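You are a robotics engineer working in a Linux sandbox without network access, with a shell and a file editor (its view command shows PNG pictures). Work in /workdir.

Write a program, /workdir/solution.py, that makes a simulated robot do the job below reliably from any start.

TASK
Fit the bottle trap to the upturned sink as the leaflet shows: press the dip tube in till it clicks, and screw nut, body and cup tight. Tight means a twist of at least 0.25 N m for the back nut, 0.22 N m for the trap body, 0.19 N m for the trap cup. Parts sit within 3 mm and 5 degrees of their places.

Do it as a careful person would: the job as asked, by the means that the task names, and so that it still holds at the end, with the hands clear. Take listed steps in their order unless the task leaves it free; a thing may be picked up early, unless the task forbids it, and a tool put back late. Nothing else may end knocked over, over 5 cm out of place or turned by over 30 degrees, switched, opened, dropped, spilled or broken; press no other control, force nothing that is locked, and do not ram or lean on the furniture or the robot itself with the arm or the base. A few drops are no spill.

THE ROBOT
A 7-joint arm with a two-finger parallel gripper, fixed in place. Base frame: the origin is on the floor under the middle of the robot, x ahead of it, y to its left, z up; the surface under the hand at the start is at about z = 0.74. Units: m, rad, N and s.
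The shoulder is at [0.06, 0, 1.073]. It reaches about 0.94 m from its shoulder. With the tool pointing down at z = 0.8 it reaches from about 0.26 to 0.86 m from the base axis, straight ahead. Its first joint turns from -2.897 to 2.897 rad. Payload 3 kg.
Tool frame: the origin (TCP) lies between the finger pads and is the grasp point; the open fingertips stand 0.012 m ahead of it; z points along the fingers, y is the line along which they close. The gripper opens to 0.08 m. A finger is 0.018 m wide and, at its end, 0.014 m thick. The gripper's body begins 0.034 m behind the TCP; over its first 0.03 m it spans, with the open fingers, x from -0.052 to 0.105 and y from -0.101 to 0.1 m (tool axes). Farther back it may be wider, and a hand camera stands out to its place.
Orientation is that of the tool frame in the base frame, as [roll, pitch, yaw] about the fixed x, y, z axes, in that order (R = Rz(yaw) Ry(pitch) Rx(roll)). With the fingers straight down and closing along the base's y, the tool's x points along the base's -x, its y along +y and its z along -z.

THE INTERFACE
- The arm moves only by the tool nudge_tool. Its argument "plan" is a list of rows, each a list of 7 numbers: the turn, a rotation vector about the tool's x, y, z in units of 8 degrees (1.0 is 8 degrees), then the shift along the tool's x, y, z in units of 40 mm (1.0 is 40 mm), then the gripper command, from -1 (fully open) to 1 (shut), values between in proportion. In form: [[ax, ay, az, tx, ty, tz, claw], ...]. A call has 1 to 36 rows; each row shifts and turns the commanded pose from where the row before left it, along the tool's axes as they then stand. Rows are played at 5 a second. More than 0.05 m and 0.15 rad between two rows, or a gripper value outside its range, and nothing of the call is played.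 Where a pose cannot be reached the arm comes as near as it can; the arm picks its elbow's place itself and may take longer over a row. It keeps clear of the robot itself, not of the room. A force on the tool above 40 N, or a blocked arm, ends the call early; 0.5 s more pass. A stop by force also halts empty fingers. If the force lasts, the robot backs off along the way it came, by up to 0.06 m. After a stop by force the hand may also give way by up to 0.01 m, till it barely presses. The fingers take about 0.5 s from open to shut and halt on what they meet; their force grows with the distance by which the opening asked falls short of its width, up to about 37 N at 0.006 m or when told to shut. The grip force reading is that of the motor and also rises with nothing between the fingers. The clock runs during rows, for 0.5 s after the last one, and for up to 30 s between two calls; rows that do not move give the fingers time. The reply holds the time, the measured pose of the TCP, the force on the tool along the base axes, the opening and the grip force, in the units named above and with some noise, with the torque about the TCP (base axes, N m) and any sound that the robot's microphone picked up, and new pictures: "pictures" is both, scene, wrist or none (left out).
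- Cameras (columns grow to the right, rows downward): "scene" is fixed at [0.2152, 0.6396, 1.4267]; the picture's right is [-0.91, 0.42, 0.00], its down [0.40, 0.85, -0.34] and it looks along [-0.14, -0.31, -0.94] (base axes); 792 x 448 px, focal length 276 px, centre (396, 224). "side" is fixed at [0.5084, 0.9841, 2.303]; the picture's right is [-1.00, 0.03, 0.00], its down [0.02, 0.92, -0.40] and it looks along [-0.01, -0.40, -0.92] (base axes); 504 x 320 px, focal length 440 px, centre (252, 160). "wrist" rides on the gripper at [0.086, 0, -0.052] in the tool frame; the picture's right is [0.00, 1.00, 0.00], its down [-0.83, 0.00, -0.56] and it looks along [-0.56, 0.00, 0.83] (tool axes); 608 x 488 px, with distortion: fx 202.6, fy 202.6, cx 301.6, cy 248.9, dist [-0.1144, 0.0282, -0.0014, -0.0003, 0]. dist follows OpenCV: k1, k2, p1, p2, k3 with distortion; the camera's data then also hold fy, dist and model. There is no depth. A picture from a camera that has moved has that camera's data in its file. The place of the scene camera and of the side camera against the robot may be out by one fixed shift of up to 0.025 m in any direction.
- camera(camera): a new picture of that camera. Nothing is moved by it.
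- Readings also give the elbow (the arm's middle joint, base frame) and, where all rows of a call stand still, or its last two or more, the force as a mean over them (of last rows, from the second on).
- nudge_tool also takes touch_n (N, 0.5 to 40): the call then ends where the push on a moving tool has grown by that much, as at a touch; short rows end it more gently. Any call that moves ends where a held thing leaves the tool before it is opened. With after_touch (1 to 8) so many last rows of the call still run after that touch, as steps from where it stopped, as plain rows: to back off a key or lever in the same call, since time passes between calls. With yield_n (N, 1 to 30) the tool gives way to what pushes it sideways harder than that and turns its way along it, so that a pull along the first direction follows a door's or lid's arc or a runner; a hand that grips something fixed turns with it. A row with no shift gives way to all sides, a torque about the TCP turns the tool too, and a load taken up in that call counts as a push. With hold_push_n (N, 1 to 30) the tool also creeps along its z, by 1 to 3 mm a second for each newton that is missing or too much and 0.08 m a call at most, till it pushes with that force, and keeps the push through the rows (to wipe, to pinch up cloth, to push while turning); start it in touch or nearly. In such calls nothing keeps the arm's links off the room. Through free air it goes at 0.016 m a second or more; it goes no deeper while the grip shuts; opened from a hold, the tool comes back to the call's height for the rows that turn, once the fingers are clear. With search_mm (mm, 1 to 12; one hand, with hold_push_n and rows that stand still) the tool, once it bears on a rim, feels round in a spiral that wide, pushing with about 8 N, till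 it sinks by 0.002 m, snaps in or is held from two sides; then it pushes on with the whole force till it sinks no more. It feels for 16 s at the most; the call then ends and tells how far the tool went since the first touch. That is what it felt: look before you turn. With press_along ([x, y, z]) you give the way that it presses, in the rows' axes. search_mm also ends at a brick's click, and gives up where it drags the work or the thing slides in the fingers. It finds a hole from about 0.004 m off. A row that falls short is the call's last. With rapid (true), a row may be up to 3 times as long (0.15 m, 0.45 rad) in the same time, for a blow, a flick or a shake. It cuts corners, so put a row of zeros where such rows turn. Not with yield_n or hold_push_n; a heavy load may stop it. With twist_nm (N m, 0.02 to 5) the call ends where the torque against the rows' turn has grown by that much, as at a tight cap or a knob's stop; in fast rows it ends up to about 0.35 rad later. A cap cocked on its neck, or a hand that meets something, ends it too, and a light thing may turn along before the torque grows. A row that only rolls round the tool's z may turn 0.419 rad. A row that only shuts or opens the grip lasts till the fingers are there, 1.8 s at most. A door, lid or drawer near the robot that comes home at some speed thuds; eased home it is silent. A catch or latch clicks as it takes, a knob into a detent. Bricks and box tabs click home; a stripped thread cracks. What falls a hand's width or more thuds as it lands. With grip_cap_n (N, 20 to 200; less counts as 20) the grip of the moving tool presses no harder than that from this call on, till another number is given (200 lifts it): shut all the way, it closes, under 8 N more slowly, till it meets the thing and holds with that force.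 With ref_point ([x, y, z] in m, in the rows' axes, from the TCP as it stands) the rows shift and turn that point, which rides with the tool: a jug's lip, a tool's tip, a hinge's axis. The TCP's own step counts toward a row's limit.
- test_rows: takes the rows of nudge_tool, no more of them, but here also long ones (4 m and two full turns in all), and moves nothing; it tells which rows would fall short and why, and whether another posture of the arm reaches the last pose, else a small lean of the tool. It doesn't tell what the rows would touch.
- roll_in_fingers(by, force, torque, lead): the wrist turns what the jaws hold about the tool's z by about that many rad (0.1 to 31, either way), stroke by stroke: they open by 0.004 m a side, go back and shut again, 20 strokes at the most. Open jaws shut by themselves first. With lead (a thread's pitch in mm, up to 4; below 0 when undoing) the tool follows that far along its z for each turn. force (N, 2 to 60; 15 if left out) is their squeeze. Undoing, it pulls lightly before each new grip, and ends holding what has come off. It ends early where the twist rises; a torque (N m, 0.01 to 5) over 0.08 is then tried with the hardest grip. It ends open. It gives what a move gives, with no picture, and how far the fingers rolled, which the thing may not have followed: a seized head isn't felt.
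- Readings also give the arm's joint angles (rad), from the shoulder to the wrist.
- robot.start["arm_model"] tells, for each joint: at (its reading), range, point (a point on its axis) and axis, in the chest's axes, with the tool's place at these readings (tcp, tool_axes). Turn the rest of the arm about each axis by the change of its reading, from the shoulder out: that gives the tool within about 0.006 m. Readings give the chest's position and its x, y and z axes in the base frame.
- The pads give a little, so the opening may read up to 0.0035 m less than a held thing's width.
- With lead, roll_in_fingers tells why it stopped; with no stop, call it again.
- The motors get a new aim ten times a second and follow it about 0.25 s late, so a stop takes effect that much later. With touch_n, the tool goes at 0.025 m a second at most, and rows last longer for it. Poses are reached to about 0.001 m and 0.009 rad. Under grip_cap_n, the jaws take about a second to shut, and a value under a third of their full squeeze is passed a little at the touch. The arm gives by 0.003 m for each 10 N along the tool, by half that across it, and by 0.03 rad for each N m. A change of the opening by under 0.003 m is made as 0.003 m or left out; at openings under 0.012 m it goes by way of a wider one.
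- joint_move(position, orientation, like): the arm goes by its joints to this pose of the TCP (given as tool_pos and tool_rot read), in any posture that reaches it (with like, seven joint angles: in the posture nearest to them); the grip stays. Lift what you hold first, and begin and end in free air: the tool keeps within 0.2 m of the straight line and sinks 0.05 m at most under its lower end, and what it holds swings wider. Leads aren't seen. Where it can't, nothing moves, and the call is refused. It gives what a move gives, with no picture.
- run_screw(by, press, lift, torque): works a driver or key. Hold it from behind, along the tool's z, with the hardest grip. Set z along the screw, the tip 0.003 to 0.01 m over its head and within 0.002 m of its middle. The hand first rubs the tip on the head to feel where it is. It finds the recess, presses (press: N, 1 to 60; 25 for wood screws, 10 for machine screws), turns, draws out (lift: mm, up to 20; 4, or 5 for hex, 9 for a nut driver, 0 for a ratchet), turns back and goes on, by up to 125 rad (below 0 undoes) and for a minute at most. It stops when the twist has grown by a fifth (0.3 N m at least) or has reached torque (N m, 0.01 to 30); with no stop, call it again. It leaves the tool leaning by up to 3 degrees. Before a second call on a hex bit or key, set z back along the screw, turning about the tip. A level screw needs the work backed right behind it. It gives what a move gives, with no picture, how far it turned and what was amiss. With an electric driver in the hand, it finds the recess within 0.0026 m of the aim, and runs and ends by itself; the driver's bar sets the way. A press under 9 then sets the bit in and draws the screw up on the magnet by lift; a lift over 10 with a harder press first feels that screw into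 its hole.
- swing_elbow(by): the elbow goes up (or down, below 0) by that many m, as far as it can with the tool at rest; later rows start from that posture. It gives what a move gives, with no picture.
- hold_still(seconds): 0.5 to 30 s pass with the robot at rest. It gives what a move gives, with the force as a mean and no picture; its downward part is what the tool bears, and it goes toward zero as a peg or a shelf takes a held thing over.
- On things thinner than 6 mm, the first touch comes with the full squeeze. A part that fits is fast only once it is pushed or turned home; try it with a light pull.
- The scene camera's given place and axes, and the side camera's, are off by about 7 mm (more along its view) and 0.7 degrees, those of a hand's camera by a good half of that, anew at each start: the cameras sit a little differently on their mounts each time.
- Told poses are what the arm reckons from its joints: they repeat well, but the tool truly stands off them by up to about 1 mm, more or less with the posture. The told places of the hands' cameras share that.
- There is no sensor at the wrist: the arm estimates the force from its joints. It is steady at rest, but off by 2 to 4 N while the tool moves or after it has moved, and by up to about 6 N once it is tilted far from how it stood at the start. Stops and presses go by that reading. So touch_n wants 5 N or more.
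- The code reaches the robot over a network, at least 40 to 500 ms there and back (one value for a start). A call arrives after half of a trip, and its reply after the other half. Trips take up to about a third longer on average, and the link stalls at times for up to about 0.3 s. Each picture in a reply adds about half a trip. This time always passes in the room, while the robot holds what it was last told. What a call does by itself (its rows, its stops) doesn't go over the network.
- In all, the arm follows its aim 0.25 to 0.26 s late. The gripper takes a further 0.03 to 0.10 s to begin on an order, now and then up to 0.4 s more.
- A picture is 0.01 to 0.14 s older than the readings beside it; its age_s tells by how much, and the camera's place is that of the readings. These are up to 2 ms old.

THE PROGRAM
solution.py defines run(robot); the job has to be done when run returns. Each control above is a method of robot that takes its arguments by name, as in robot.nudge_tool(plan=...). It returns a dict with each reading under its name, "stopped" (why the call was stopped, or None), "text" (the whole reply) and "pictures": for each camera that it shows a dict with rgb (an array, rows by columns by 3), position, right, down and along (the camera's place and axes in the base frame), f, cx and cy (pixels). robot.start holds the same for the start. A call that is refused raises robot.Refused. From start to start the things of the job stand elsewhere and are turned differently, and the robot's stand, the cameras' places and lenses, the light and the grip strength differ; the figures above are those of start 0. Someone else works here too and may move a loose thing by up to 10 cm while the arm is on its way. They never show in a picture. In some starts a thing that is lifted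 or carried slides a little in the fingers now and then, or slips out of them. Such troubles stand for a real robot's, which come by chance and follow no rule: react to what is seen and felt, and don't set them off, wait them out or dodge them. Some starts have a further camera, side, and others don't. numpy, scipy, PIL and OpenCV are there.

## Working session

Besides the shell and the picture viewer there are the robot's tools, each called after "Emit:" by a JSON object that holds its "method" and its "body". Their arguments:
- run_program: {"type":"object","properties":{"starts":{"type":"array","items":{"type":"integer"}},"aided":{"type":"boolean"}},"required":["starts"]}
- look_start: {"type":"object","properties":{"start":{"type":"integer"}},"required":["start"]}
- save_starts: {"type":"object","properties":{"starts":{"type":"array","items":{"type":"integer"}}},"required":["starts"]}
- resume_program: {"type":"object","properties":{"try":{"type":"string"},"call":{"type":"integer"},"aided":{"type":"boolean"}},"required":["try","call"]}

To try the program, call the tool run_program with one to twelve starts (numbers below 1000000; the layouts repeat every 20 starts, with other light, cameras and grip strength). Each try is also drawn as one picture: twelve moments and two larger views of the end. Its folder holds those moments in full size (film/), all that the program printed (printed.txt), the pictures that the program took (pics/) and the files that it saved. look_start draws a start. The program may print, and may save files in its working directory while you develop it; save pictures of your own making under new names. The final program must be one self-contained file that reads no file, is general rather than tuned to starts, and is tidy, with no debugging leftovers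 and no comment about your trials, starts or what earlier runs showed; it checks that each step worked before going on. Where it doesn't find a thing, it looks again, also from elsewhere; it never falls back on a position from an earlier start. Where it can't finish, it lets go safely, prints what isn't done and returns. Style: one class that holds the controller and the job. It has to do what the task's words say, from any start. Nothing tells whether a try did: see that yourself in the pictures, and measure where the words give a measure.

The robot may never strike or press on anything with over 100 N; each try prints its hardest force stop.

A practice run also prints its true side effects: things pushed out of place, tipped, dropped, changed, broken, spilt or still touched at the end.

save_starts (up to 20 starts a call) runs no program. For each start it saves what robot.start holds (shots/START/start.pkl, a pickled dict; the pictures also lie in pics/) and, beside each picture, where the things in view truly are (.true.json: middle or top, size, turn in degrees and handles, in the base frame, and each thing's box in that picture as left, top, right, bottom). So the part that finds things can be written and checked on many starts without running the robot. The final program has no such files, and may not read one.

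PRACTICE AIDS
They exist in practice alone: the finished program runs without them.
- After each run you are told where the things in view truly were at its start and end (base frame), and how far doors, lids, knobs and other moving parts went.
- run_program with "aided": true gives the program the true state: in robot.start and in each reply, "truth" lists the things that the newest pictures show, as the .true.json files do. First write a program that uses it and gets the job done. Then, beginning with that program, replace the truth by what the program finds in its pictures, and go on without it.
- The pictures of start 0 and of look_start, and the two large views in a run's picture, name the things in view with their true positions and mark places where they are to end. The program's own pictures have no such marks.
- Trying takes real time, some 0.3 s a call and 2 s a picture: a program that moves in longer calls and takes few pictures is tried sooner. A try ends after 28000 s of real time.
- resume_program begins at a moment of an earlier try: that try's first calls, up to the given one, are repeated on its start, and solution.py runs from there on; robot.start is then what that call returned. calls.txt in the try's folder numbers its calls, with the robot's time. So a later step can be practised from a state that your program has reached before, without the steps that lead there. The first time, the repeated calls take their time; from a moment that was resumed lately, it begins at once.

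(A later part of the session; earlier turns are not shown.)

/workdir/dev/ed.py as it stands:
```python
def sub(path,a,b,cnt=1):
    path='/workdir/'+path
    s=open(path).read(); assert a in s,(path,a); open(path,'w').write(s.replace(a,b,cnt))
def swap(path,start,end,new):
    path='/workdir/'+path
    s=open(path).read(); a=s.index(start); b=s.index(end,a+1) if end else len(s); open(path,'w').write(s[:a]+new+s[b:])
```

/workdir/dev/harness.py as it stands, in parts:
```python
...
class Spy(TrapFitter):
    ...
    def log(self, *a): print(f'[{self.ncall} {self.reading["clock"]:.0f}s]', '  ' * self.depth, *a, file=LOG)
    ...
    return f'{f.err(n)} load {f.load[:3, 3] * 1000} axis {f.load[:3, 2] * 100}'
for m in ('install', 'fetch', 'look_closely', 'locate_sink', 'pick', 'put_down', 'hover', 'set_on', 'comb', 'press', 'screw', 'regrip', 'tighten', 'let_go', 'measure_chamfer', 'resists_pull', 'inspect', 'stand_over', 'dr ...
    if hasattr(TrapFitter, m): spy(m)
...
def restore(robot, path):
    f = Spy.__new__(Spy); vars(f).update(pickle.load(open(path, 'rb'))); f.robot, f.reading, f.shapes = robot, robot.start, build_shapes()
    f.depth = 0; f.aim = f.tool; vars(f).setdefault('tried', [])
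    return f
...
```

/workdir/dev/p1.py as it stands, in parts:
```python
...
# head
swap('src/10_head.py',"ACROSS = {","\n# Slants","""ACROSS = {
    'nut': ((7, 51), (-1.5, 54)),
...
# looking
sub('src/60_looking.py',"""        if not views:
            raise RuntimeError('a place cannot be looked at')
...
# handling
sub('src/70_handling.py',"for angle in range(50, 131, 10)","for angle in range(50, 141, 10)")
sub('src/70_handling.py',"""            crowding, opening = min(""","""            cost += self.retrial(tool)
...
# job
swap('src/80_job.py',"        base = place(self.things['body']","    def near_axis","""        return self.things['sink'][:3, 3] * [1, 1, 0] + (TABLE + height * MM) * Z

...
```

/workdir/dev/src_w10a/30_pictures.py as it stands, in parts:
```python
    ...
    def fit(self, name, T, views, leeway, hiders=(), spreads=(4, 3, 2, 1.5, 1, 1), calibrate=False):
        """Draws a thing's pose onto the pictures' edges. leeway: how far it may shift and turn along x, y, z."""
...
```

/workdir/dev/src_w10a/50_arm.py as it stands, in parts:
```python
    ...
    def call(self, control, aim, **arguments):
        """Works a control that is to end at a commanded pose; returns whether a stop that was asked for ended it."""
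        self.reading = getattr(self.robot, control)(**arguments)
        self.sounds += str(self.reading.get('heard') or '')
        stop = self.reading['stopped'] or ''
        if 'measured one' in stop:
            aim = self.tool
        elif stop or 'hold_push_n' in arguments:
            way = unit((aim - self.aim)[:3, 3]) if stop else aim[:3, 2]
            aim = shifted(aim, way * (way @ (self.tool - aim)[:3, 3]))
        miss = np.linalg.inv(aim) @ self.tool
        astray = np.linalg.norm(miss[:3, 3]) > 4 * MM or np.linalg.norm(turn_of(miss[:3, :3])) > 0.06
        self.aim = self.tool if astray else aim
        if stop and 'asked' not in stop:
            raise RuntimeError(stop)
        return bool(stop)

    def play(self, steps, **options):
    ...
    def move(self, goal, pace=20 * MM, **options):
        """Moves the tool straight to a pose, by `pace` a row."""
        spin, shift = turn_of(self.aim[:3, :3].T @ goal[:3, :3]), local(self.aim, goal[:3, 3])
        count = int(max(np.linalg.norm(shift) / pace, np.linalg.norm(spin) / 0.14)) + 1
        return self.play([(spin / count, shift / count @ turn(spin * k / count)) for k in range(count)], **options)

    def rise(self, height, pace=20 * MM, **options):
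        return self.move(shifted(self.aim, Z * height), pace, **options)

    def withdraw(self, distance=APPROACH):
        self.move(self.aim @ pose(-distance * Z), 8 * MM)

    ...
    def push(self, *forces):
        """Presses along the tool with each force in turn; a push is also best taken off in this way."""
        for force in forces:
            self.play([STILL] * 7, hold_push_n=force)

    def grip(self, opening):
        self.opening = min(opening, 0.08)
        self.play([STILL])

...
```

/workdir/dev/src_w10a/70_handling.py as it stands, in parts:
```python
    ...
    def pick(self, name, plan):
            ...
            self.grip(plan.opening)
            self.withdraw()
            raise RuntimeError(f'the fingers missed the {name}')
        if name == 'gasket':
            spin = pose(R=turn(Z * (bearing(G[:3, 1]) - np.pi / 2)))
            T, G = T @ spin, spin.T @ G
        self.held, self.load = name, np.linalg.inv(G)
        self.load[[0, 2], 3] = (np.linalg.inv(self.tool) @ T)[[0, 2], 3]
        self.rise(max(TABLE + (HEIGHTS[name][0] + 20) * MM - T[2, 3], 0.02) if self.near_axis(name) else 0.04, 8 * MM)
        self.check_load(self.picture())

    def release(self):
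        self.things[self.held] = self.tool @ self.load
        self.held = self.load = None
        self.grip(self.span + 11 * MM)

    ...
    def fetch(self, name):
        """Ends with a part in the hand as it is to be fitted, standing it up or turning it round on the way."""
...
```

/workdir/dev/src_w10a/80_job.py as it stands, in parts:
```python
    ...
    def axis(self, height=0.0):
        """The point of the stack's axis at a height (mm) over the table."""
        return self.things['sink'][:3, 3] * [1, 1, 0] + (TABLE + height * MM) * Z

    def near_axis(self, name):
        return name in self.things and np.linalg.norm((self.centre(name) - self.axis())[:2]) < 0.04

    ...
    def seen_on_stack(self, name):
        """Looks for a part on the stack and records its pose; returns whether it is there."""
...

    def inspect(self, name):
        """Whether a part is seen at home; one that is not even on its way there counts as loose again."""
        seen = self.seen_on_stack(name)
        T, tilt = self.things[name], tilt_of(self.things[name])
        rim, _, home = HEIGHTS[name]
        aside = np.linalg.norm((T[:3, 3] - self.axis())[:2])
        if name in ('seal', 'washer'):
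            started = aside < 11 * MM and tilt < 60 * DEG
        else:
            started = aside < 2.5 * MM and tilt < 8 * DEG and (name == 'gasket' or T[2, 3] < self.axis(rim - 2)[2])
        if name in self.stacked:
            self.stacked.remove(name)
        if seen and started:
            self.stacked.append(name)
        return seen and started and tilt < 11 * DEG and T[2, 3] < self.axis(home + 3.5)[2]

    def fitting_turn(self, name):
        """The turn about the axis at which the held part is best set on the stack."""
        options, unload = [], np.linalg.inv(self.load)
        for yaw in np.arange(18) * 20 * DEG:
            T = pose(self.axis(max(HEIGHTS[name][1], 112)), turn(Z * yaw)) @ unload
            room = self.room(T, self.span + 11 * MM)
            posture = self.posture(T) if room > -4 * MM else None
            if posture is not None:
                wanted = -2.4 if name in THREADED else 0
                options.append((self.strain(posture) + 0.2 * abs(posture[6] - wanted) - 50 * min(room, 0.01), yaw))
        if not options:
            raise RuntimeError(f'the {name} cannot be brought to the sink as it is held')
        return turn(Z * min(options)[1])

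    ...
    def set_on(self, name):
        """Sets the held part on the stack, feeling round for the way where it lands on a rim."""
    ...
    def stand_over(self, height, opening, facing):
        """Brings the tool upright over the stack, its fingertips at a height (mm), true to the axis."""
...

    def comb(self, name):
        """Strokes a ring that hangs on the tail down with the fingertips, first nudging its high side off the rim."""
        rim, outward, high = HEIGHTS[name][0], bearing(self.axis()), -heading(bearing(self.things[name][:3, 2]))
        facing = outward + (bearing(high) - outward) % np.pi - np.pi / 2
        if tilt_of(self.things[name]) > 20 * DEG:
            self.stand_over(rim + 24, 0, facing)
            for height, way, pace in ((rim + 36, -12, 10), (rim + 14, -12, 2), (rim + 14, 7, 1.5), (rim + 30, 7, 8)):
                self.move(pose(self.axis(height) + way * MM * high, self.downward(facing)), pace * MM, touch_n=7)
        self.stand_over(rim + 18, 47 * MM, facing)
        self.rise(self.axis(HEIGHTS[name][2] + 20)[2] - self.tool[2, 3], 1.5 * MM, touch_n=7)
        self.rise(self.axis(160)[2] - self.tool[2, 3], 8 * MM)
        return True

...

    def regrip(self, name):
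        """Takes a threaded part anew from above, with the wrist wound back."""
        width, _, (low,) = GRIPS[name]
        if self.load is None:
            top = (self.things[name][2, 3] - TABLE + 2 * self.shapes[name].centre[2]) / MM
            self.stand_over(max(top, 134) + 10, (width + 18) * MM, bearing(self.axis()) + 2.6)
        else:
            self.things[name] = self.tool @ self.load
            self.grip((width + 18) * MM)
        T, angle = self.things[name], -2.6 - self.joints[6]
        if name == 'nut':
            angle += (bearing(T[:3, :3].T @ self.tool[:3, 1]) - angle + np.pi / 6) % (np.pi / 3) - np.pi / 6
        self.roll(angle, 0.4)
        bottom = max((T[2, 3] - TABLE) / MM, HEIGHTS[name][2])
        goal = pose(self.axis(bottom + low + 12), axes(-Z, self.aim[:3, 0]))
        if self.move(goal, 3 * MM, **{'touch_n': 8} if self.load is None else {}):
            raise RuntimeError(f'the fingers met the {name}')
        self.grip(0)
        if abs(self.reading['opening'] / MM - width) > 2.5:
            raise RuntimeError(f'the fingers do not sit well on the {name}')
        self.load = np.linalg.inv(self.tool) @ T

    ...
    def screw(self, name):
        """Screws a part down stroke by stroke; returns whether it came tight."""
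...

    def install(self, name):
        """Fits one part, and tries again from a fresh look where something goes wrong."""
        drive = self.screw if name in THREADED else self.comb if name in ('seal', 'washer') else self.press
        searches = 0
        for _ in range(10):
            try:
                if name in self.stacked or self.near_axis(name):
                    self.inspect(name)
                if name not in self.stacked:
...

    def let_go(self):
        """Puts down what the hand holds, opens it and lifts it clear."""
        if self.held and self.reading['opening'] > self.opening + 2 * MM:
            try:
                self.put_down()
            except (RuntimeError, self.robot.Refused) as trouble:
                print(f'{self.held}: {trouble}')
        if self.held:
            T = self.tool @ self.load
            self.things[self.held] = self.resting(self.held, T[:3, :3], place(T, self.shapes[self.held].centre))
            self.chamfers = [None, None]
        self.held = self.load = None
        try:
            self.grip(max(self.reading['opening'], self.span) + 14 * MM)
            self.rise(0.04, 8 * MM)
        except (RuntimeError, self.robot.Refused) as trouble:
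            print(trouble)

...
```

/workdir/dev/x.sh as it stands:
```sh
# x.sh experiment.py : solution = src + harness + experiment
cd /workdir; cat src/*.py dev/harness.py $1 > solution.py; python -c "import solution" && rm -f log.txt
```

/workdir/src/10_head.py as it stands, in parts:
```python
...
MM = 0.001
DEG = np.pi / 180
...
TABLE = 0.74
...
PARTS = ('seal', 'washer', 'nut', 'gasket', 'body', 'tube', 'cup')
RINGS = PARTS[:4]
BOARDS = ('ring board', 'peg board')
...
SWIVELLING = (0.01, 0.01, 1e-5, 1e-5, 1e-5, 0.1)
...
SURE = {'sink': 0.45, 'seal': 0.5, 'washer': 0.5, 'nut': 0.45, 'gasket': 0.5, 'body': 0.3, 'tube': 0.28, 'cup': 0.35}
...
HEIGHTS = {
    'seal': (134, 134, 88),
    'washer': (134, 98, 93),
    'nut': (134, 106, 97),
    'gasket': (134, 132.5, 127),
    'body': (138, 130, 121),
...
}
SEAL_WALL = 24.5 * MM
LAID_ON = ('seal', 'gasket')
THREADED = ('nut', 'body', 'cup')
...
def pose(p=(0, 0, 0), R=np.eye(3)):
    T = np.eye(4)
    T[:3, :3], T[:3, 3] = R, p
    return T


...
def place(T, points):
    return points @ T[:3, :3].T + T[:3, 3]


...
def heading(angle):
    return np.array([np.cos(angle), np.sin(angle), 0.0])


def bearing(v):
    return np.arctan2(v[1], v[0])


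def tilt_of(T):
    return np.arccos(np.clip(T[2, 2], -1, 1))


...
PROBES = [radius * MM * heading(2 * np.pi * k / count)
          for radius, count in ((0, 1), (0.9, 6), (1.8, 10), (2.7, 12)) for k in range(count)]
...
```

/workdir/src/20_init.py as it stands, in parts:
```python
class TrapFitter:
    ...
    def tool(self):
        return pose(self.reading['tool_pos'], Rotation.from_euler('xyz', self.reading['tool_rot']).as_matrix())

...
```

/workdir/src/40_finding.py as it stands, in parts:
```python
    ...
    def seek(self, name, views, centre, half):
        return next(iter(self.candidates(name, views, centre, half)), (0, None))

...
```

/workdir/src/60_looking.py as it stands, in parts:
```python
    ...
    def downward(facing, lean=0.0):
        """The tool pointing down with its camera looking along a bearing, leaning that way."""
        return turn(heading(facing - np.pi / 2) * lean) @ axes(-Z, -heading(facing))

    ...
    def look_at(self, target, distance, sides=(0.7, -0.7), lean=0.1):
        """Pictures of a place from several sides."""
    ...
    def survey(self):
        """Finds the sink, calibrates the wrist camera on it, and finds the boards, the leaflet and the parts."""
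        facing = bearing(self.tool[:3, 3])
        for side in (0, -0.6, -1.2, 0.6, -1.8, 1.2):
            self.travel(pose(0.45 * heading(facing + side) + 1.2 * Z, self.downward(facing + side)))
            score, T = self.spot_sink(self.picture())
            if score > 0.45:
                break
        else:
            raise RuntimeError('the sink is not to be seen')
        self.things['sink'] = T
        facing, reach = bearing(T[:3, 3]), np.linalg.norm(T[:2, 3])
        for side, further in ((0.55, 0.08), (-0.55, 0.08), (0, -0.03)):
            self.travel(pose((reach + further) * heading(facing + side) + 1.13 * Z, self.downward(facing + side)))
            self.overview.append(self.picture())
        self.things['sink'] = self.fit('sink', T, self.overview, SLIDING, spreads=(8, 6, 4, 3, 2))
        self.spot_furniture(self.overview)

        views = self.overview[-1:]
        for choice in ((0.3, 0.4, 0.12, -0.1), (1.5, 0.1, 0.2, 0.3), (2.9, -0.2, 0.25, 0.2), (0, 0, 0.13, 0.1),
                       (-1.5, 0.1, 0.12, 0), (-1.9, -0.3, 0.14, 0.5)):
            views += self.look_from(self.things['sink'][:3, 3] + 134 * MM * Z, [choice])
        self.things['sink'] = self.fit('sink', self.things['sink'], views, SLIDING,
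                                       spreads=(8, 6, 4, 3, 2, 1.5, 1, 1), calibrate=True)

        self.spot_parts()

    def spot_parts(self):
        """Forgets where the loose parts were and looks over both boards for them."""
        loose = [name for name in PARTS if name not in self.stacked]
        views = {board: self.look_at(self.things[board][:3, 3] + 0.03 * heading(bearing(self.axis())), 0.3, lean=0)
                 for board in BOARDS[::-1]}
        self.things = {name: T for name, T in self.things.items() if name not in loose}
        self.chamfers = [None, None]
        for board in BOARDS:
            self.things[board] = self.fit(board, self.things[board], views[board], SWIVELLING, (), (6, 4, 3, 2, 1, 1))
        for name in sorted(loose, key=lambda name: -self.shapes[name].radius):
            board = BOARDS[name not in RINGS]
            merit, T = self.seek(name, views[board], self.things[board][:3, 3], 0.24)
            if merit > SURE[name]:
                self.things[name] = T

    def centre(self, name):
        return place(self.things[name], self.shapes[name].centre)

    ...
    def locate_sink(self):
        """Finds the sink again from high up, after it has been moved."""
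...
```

```bash
cd /workdir; python - <<'EOF'
import sys; sys.path.insert(0,'dev')
from ed import *
swap('src/60_looking.py',"""
        self.spot_parts()

    def spot_parts""","    def centre(self",'''        self.spot_parts()

    def spot_parts(self):
        """Forgets where the loose parts were and looks over both boards for them."""
        views = {board: self.look_at(self.things[board][:3, 3] + 0.03 * heading(bearing(self.axis())), 0.3, lean=0)
                 for board in BOARDS[::-1]}
        self.things = {name: T for name, T in self.things.items() if name not in PARTS or name in self.stacked}
        self.chamfers = [None, None]
        for board, names in (('peg board', ('body', 'cup', 'tube')), ('ring board', RINGS[::-1])):
            self.things[board] = self.fit(board, self.things[board], views[board], SWIVELLING, (), (6, 4, 3, 2, 1, 1))
            for name in names:
                if name not in self.stacked:
                    merit, T = self.seek(name, views[board], self.things[board][:3, 3], 0.24)
                    if merit > SURE[name]:
                        self.things[name] = T

''')
sub('src/50_arm.py',"""        if stop and 'asked' not in stop:
            raise RuntimeError(stop)
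""","""        if stop and 'asked' not in stop:
            self.knocks += ('limit' in stop or 'blocked' in stop) and 'hold_push_n' not in arguments
            raise RuntimeError(stop)
""")
sub('src/70_handling.py',"""        self.rise(max(TABLE + (HEIGHTS[name][0] + 20) * MM - T[2, 3], 0.02) if self.near_axis(name) else 0.04, 8 * MM)
""","""        if not self.near_axis(name):
            self.rise(0.04, 8 * MM)
        elif self.rise(max(self.axis(HEIGHTS[name][0] + 20)[2] - T[2, 3], 0.02), MM, touch_n=6):
            self.release()
            self.withdraw()
            self.fast.add(name)
            raise RuntimeError(f'the {name} is fast on the sink')
""")
swap('src/80_job.py',"    def inspect(self","    def fitting_turn",'''    def off_axis(self, name):
        """How far the middle of a part's own axis lies beside the stack's."""
        return (place(self.things[name], self.shapes[name].centre * Z) - self.axis()) * (X + Y)

    def inspect(self, name):
        """Whether a part is seen at home; one that is neither fast nor on its way there counts as loose again."""
        seen = self.seen_on_stack(name)
        bottom, tilt = (self.things[name][2, 3] - TABLE) / MM, tilt_of(self.things[name]) / DEG
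        started = seen and all(np.less((np.linalg.norm(self.off_axis(name)) / MM, tilt, bottom), STARTED[name]))
        if name in self.stacked:
            self.stacked.remove(name)
        if started or name in self.fast:
            self.stacked.append(name)
        return started and tilt < 11 and bottom < HEIGHTS[name][2] + 3.5

''')
sub('src/10_head.py',"""SEAL_WALL =""","""
# How far off the axis (mm), how tilted (degrees) and how high (mm) a part may be and still be on its way home.
STARTED = {'seal': (11, 60, 170), 'washer': (11, 60, 170), 'nut': (3, 8, 132), 'gasket': (8, 40, 140),
           'body': (3, 8, 136), 'tube': (4, 8, 159), 'cup': (3, 8, 215)}
SEAL_WALL =""")
swap('src/80_job.py',"    def comb(self","    def regrip",'''    def square_to(self, way):
        """The bearing for the camera, away from the robot, at which the fingers close along a given way."""
        outward = bearing(self.axis())
        return outward + (bearing(way) - outward) % np.pi - np.pi / 2

    def comb(self, name):
        """Strokes a ring that hangs on the tail down with the fingertips, first nudging its high side off the rim."""
        rim, high = HEIGHTS[name][0], -heading(bearing(self.things[name][:3, 2]))
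        facing = self.square_to(high)
        if tilt_of(self.things[name]) > 20 * DEG:
            self.stand_over(rim + 24, 0, facing)
            for height, way, pace in ((rim + 36, -12, 10), (rim + 14, -12, 2), (rim + 14, 7, 1.5), (rim + 30, 7, 8)):
                self.move(pose(self.axis(height) + way * MM * high, self.downward(facing)), pace * MM, touch_n=7)
        self.stand_over(rim + 18, 47 * MM, facing)
        self.rise(self.axis(HEIGHTS[name][2] + 20)[2] - self.tool[2, 3], 1.5 * MM, touch_n=7)
        self.rise(self.axis(160)[2] - self.tool[2, 3], 8 * MM)
        return self.inspect(name)

    def press(self, name, opening):
        """Presses a part with the fingertips, harder and harder till it clicks; returns its bottom's height (mm)."""
        length = 2 * self.shapes[name].centre[2]
        self.stand_over((place(self.things[name], length * Z)[2] - TABLE) / MM + 10, opening, bearing(self.axis()))
        self.rise(-20 * MM, MM, touch_n=6)
        self.sounds = ''
        for force in (12, 18, 23, 27, 30, 30):
            self.push(force)
            bottom = (self.tool[2, 3] - 12 * MM - length - TABLE) / MM
            if self.clicked() if name == 'tube' else force > 20 and bottom < HEIGHTS[name][2] + 1.5:
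                break
        self.push(*range(force - 8, 4, -8), 2)
        self.rise(0.03, 8 * MM)
        return bottom

    def clicked(self):
        return 'snap' in self.sounds or 'click' in self.sounds

    def seat_gasket(self):
        """Nudges the gasket into the middle of the bore and presses it in; returns whether it is home."""
        rim, _, home = HEIGHTS['gasket']
        for _ in range(3):
            if np.linalg.norm(self.off_axis('gasket')) < 1.1 * MM and tilt_of(self.things['gasket']) < 6 * DEG:
                break
            self.stand_over(rim + 22, 64 * MM, self.square_to(self.off_axis('gasket')))
            self.rise(-20.5 * MM, MM, touch_n=6)
            self.grip(38 * MM)
            self.grip(56 * MM)
            self.rise(0.03, 8 * MM)
            self.inspect('gasket')
        return 'gasket' in self.stacked and self.press('gasket', 24 * MM) < home + 1.5 and self.inspect('gasket')

    def resists_pull(self):
        """Tries the tube with a light pull."""
        self.grip(44 * MM)
        fast = not self.move(pose(self.axis(HEIGHTS['tube'][2] + 94), self.aim[:3, :3]), 1.5 * MM, touch_n=8)
        if fast:
            self.grip(0)
            fast = self.rise(8 * MM, 0.5 * MM, touch_n=6)
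            self.grip(44 * MM)
        self.rise(0.03, 8 * MM)
        return fast

    def seat_tube(self):
        """Presses the tube in; returns whether it is fast. One that goes down but does not hold is the wrong way up."""
        home = HEIGHTS['tube'][2]
        if self.press('tube', 12 * MM) < home + 3.5 and (self.clicked() or self.resists_pull()):
            self.things['tube'] = pose(self.axis(home))
            return True
        self.fast.discard('tube')
        if self.inspect('tube'):
            self.stacked.remove('tube')
            self.chamfers = [-np.inf, 0]
        return False

''')
swap('src/80_job.py',"    def install(self","    def let_go",'''    def attempt(self, name):
        """Takes a part on from wherever it is; returns whether it is then fitted."""
        at_home = (name in self.stacked or self.near_axis(name)) and self.inspect(name)
        if name not in self.stacked:
            self.fetch(name)
            self.set_on(name)
            at_home = name in ('seal', 'washer', 'gasket') and self.inspect(name)
        if name not in self.stacked:
            return False
        if name in ('seal', 'washer'):
            return at_home or self.comb(name)
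        if name not in THREADED:
            return self.seat_gasket() if name == 'gasket' else self.seat_tube()
        was_fast = name in self.fast
        if not self.screw(name):
            return False
        self.fast.add(name)
        return self.inspect(name) or was_fast

    def install(self, name):
        """Fits one part and tries again where something goes wrong; after a knock or a vain search, all is found anew."""
        searches, lost = 0, False
        for _ in range(10):
            knocks = self.knocks
            try:
                if lost:
                    self.locate_sink()
                    self.spot_parts()
                    lost = False
                if self.attempt(name):
                    return
            except (RuntimeError, ValueError, self.robot.Refused) as trouble:
                print(f'{name}: {trouble}')
                self.let_go()
            except LookupError as trouble:
                print(f'{name}: {trouble}')
                searches, lost = searches + 1, True
            lost = lost or self.knocks > knocks
            if searches > 2 or self.knocks > 3:
                break
        raise RuntimeError(f'the {name} could not be fitted')

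''')
sub('dev/harness.py',"'stand_over', 'drag')","'stand_over', 'drag', 'seat_gasket', 'seat_tube', 'spot_parts')")
sub('dev/harness.py',"vars(f).setdefault('tried', [])","vars(f).setdefault('tried', []); vars(f).setdefault('fast', set()); vars(f).setdefault('knocks', 0)")
EOF
cat > dev/e_gasket.py <<'EOF'


def run(robot):
    f = Spy(robot); f.survey()
    k = int(abs(robot.start['tool_pos'][0] * 1e4 + robot.start['tool_pos'][1] * 1e4))
    rng = np.random.default_rng(k)
    size = [2.5, 3.5, 4.5, 6][k % 4]; off = size * MM * heading(rng.uniform(0, 2 * np.pi))
    PROBES[0] = off
    f.log('OFFSET', off * 1000); print('offset', size)
    try:
        f.fetch('gasket'); f.set_on('gasket'); PROBES[0] = off * 0
        f.install('gasket'); print('done')
    except Exception as e:
        print(repr(e))
EOF
sh dev/x.sh dev/e_gasket.py
```

```text
(no output)
```

Emit:
{"method": "run_program", "body": {"starts": [1,2,3,4,5,6,7,8], "aided": true}}

```text
start 1: the program ran to its end; ended at 1048 s after 531 calls; force stops 0; side effects: none; picture: runs/048_start1/film.png
truly, at the start (base frame, m): upturned steel sink middle [0.382, 0.369, 0.807], turned 142.0 degrees; rubber seal middle [0.246, 0.601, 0.762], turned -46.0 degrees; plastic washer middle [0.17, 0.681, 0.762], turned -46.0 degrees; stepped gasket middle [0.12, 0.592, 0.757], turned -108.0 degrees; back nut middle [0.168, 0.794, 0.756], turned 81.0 degrees; trap body middle [0.844, 0.218, 0.771], turned 3.0 degrees; dip tube middle [0.575, 0.177, 0.765], turned 63.0 degrees; trap cup middle [0.695, 0.176, 0.778], turned 64.0 degrees; parts board middle [0.632, 0.189, 0.761], turned -44.0 degrees
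truly, at the end (base frame, m): upturned steel sink middle [0.382, 0.369, 0.807], turned 142.0 degrees; rubber seal middle [0.246, 0.601, 0.762], turned -46.0 degrees; plastic washer middle [0.17, 0.681, 0.762], turned -46.0 degrees; stepped gasket middle [0.384, 0.371, 0.848], turned -58.0 degrees; back nut middle [0.168, 0.794, 0.756], turned 81.0 degrees; trap body middle [0.844, 0.218, 0.771], turned 3.0 degrees; dip tube middle [0.575, 0.177, 0.765], turned 63.0 degrees; trap cup middle [0.695, 0.176, 0.778], turned 64.0 degrees; leaflet middle [0.622, 0.621, 0.873], turned -43.0 degrees; parts board middle [0.632, 0.189, 0.761], turned -44.0 degrees; parts board middle [0.197, 0.631, 0.75], turned -46.0 degrees
offset 6
done

start 2: the program ran to its end; ended at 160 s after 86 calls; force stops 0; side effects: none; picture: runs/048_start2/film.png
truly, at the start (base frame, m): upturned steel sink middle [0.371, 0.442, 0.807], turned -45.0 degrees; rubber seal middle [0.149, 0.628, 0.762], turned -51.0 degrees; plastic washer middle [0.08, 0.713, 0.762], turned -51.0 degrees; stepped gasket middle [0.205, 0.706, 0.757], turned 142.0 degrees; back nut middle [0.245, 0.611, 0.759], turned 132.0 degrees; trap body middle [0.517, 0.331, 0.772], turned -142.0 degrees; dip tube middle [0.542, 0.235, 0.764], turned -159.0 degrees; trap cup middle [0.728, 0.204, 0.778], turned -89.0 degrees; parts board middle [0.598, 0.216, 0.761], turned -45.0 degrees
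truly, at the end (base frame, m): upturned steel sink middle [0.371, 0.442, 0.807], turned -45.0 degrees; rubber seal middle [0.149, 0.628, 0.762], turned -51.0 degrees; plastic washer middle [0.08, 0.713, 0.762], turned -51.0 degrees; stepped gasket middle [0.372, 0.443, 0.872], turned 104.0 degrees; back nut middle [0.245, 0.611, 0.759], turned 132.0 degrees; trap body middle [0.517, 0.331, 0.772], turned -142.0 degrees; dip tube middle [0.542, 0.235, 0.764], turned -159.0 degrees; leaflet middle [0.544, 0.693, 0.873], turned -59.0 degrees; parts board middle [0.598, 0.216, 0.761], turned -45.0 degrees; parts board middle [0.103, 0.661, 0.75], turned -51.0 degrees
offset 6
done

start 3: the program ran to its end; ended at 104 s after 38 calls; force stops 0; side effects: tr gasket is still touched; picture: runs/048_start3/film.png
truly, at the start (base frame, m): upturned steel sink middle [0.513, 0.371, 0.807], turned -41.0 degrees; rubber seal middle [0.326, 0.552, 0.762], turned -51.0 degrees; plastic washer middle [0.257, 0.638, 0.762], turned -51.0 degrees; stepped gasket middle [0.189, 0.577, 0.757], turned -38.0 degrees; back nut middle [0.312, 0.438, 0.757], turned 35.0 degrees; trap body middle [0.936, 0.147, 0.77], turned -64.0 degrees; dip tube middle [0.647, 0.189, 0.765], turned -42.0 degrees; trap cup middle [0.821, 0.216, 0.778], turned -11.0 degrees; parts board middle [0.28, 0.586, 0.75], turned -51.0 degrees
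truly, at the end (base frame, m): upturned steel sink middle [0.513, 0.371, 0.807], turned -41.0 degrees; rubber seal middle [0.326, 0.552, 0.762], turned -51.0 degrees; plastic washer middle [0.257, 0.638, 0.762], turned -51.0 degrees; stepped gasket middle [0.189, 0.577, 0.758], turned -40.0 degrees; back nut middle [0.312, 0.438, 0.757], turned 35.0 degrees; trap body middle [0.936, 0.147, 0.77], turned -64.0 degrees; dip tube middle [0.647, 0.189, 0.765], turned -42.0 degrees; trap cup middle [0.821, 0.216, 0.778], turned -11.0 degrees; parts board middle [0.28, 0.586, 0.75], turned -51.0 degrees
offset 3.5
RuntimeError('stopped in row 1: the held thing left the tool; the commanded pose is now the measured one')

start 4: the program ran to its end; ended at 227 s after 115 calls; force stops 0; side effects: none; picture: runs/048_start4/film.png
truly, at the start (base frame, m): upturned steel sink middle [0.347, 0.353, 0.807], turned 55.0 degrees; rubber seal middle [0.149, 0.583, 0.762], turned -55.0 degrees; plastic washer middle [0.086, 0.674, 0.762], turned -55.0 degrees; stepped gasket middle [0.122, 0.733, 0.757], turned 123.0 degrees; back nut middle [0.236, 0.702, 0.756], turned -76.0 degrees; trap body middle [0.501, 0.156, 0.777], turned -10.0 degrees; dip tube middle [0.613, 0.233, 0.765], turned -11.0 degrees; trap cup middle [0.692, 0.185, 0.778], turned -53.0 degrees; parts board middle [0.105, 0.62, 0.75], turned -55.0 degrees
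truly, at the end (base frame, m): upturned steel sink middle [0.346, 0.352, 0.807], turned 55.0 degrees; rubber seal middle [0.149, 0.583, 0.762], turned -55.0 degrees; plastic washer middle [0.086, 0.674, 0.762], turned -55.0 degrees; stepped gasket middle [0.347, 0.353, 0.872], turned 141.0 degrees; back nut middle [0.236, 0.702, 0.756], turned -76.0 degrees; trap body middle [0.501, 0.156, 0.777], turned -10.0 degrees; dip tube middle [0.613, 0.233, 0.765], turned -11.0 degrees; trap cup middle [0.692, 0.185, 0.778], turned -53.0 degrees; leaflet middle [0.627, 0.523, 0.873], turned -45.0 degrees; parts board middle [0.577, 0.137, 0.761], turned -39.0 degrees; parts board middle [0.105, 0.62, 0.75], turned -55.0 degrees
offset 4.5
done

start 5: the program ran to its end; ended at 148 s after 73 calls; force stops 0; side effects: none; picture: runs/048_start5/film.png
truly, at the start (base frame, m): upturned steel sink middle [0.455, 0.368, 0.807], turned 126.0 degrees; rubber seal middle [0.288, 0.592, 0.762], turned -44.0 degrees; plastic washer middle [0.209, 0.669, 0.762], turned -44.0 degrees; stepped gasket middle [0.162, 0.593, 0.757], turned -137.0 degrees; back nut middle [0.228, 0.788, 0.759], turned -104.0 degrees; trap body middle [0.644, 0.18, 0.777], turned 86.0 degrees; dip tube middle [0.696, 0.302, 0.765], turned -40.0 degrees; trap cup middle [0.77, 0.211, 0.778], turned -175.0 degrees; parts board middle [0.238, 0.62, 0.75], turned -44.0 degrees; leaflet middle [0.624, 0.678, 0.873], turned -31.0 degrees
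truly, at the end (base frame, m): upturned steel sink middle [0.455, 0.368, 0.807], turned 126.0 degrees; rubber seal middle [0.288, 0.592, 0.762], turned -44.0 degrees; plastic washer middle [0.209, 0.669, 0.762], turned -44.0 degrees; stepped gasket middle [0.456, 0.368, 0.872], turned -100.0 degrees; back nut middle [0.228, 0.788, 0.759], turned -104.0 degrees; trap body middle [0.644, 0.18, 0.777], turned 86.0 degrees; dip tube middle [0.696, 0.302, 0.765], turned -40.0 degrees; trap cup middle [0.77, 0.211, 0.778], turned -175.0 degrees; leaflet middle [0.624, 0.678, 0.873], turned -31.0 degrees; parts board middle [0.688, 0.154, 0.761], turned -48.0 degrees; parts board middle [0.238, 0.619, 0.75], turned -44.0 degrees
offset 4.5
done

start 6: the program ran to its end; ended at 75 s after 35 calls; force stops 0; side effects: none; picture: runs/048_start6/film.png
truly, at the start (base frame, m): upturned steel sink middle [0.495, 0.426, 0.807], turned 37.0 degrees; rubber seal middle [0.325, 0.63, 0.762], turned -48.0 degrees; plastic washer middle [0.251, 0.712, 0.762], turned -48.0 degrees; stepped gasket middle [0.168, 0.699, 0.757], turned 120.0 degrees; back nut middle [0.221, 0.783, 0.759], turned 131.0 degrees; trap body middle [0.648, 0.167, 0.777], turned -5.0 degrees; dip tube middle [0.885, 0.264, 0.765], turned 37.0 degrees; trap cup middle [0.774, 0.134, 0.778], turned 129.0 degrees; parts board middle [0.277, 0.661, 0.75], turned -48.0 degrees
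truly, at the end (base frame, m): upturned steel sink middle [0.495, 0.426, 0.807], turned 37.0 degrees; rubber seal middle [0.325, 0.63, 0.762], turned -48.0 degrees; plastic washer middle [0.251, 0.712, 0.762], turned -48.0 degrees; stepped gasket middle [0.138, 0.649, 0.757], turned 123.0 degrees; back nut middle [0.221, 0.783, 0.759], turned 131.0 degrees; trap body middle [0.648, 0.167, 0.777], turned -5.0 degrees; dip tube middle [0.885, 0.264, 0.765], turned 37.0 degrees; trap cup middle [0.774, 0.134, 0.778], turned 129.0 degrees; parts board middle [0.277, 0.661, 0.75], turned -48.0 degrees
offset 3.5
RuntimeError('the gasket is not where it was')

start 7: the program ran to its end; ended at 624 s after 187 calls; force stops 0; side effects: none; picture: runs/048_start7/film.png
truly, at the start (base frame, m): upturned steel sink middle [0.298, 0.383, 0.807], turned -46.0 degrees; rubber seal middle [0.165, 0.65, 0.762], turned -49.0 degrees; plastic washer middle [0.093, 0.734, 0.762], turned -49.0 degrees; stepped gasket middle [0.154, 0.834, 0.757], turned -139.0 degrees; back nut middle [0.26, 0.758, 0.755], turned 59.0 degrees; trap body middle [0.537, 0.299, 0.777], turned -77.0 degrees; dip tube middle [0.774, 0.214, 0.764], turned -161.0 degrees; trap cup middle [0.687, 0.189, 0.778], turned -137.0 degrees
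truly, at the end (base frame, m): upturned steel sink middle [0.298, 0.383, 0.807], turned -46.0 degrees; rubber seal middle [0.165, 0.65, 0.762], turned -49.0 degrees; plastic washer middle [0.093, 0.734, 0.762], turned -49.0 degrees; stepped gasket middle [0.296, 0.38, 0.847], turned 149.0 degrees; back nut middle [0.26, 0.758, 0.755], turned 59.0 degrees; trap body middle [0.537, 0.299, 0.777], turned -77.0 degrees; dip tube middle [0.774, 0.214, 0.764], turned -161.0 degrees; trap cup middle [0.687, 0.189, 0.778], turned -137.0 degrees; parts board middle [0.118, 0.682, 0.75], turned -49.0 degrees
offset 6
gasket: the gasket is not to be found
gasket: the gasket is not to be found
gasket: the gasket is not to be found
RuntimeError('the gasket could not be fitted')

start 8: the program ran to its end; ended at 227 s after 113 calls; force stops 0; side effects: none; picture: runs/048_start8/film.png
truly, at the start (base frame, m): upturned steel sink middle [0.473, 0.375, 0.807], turned -44.0 degrees; rubber seal middle [0.3, 0.54, 0.762], turned -47.0 degrees; plastic washer middle [0.226, 0.621, 0.762], turned -47.0 degrees; stepped gasket middle [0.183, 0.512, 0.757], turned 4.0 degrees; back nut middle [0.376, 0.654, 0.758], turned 138.0 degrees; trap body middle [0.643, 0.257, 0.771], turned 77.0 degrees; dip tube middle [0.636, 0.115, 0.765], turned 91.0 degrees; trap cup middle [0.75, 0.106, 0.778], turned 148.0 degrees; parts board middle [0.252, 0.57, 0.75], turned -47.0 degrees
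truly, at the end (base frame, m): upturned steel sink middle [0.472, 0.374, 0.807], turned -44.0 degrees; rubber seal middle [0.3, 0.54, 0.762], turned -47.0 degrees; plastic washer middle [0.226, 0.621, 0.762], turned -47.0 degrees; stepped gasket middle [0.473, 0.375, 0.872], turned 38.0 degrees; back nut middle [0.376, 0.654, 0.758], turned 138.0 degrees; trap body middle [0.643, 0.257, 0.771], turned 77.0 degrees; leaflet middle [0.698, 0.546, 0.873], turned -41.0 degrees; parts board middle [0.252, 0.57, 0.75], turned -47.0 degrees; parts board middle [0.704, 0.11, 0.761], turned -45.0 degrees
offset 3.5
done
```

```bash
cd /workdir; ls; ls runs | tail -20; wc -l src/*.py; cat dev/x.sh dev/mk.sh dev/sum.sh
```

```text
dev
pics
runs
shots
solution.py
src
start0
046_start36
046_start37
046_start38
046_start39
047_start32
047_start33
047_start34
047_start35
047_start36
047_start37
047_start38
047_start39
048_start1
048_start2
048_start3
048_start4
048_start5
048_start6
048_start7
048_start8
  303 src/10_head.py
   41 src/20_init.py
  169 src/30_pictures.py
  156 src/40_finding.py
  208 src/50_arm.py
  208 src/60_looking.py
  332 src/70_handling.py
  339 src/80_job.py
    4 src/90_run.py
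 1760 total
# x.sh experiment.py : solution = src + harness + experiment
cd /workdir; cat src/*.py dev/harness.py $1 > solution.py; python -c "import solution" && rm -f log.txt
# mk.sh [resume-state|-] [stop-after]
cd /workdir; cat src/*.py dev/harness.py > solution.py
[ -n "$1" ] && [ "$1" != - ] && sed -i "s#^RESUME = None#RESUME = '$(realpath $1)'#" solution.py
[ -n "$2" ] && sed -i "s#^STOP_AFTER = None#STOP_AFTER = '$2'#" solution.py
python -c "import solution" && rm -f log.txt
# sum.sh run-folders : only the unusual lines
for r in "$@"; do echo "=== $r"; grep -E 'REFUSED|leant|blocked|Traceback|chamfer view|locate_sink|> comb|> put_down|< tighten = F|resists|ARMROOM|> drag|passed its limit|< press = F|thud|crack|< (pick|hover|set_on|screw|put_down|measure_chamfer|press|comb) = RAISED' $r/log.txt | cut -c1-170; echo lowers: $(grep '< lower' $r/log.txt | awk '{printf "%s ", $5}' | tr ' ' '\n' | uniq -c | awk '{printf "%s x%s, ", $2, $1}'); done
```

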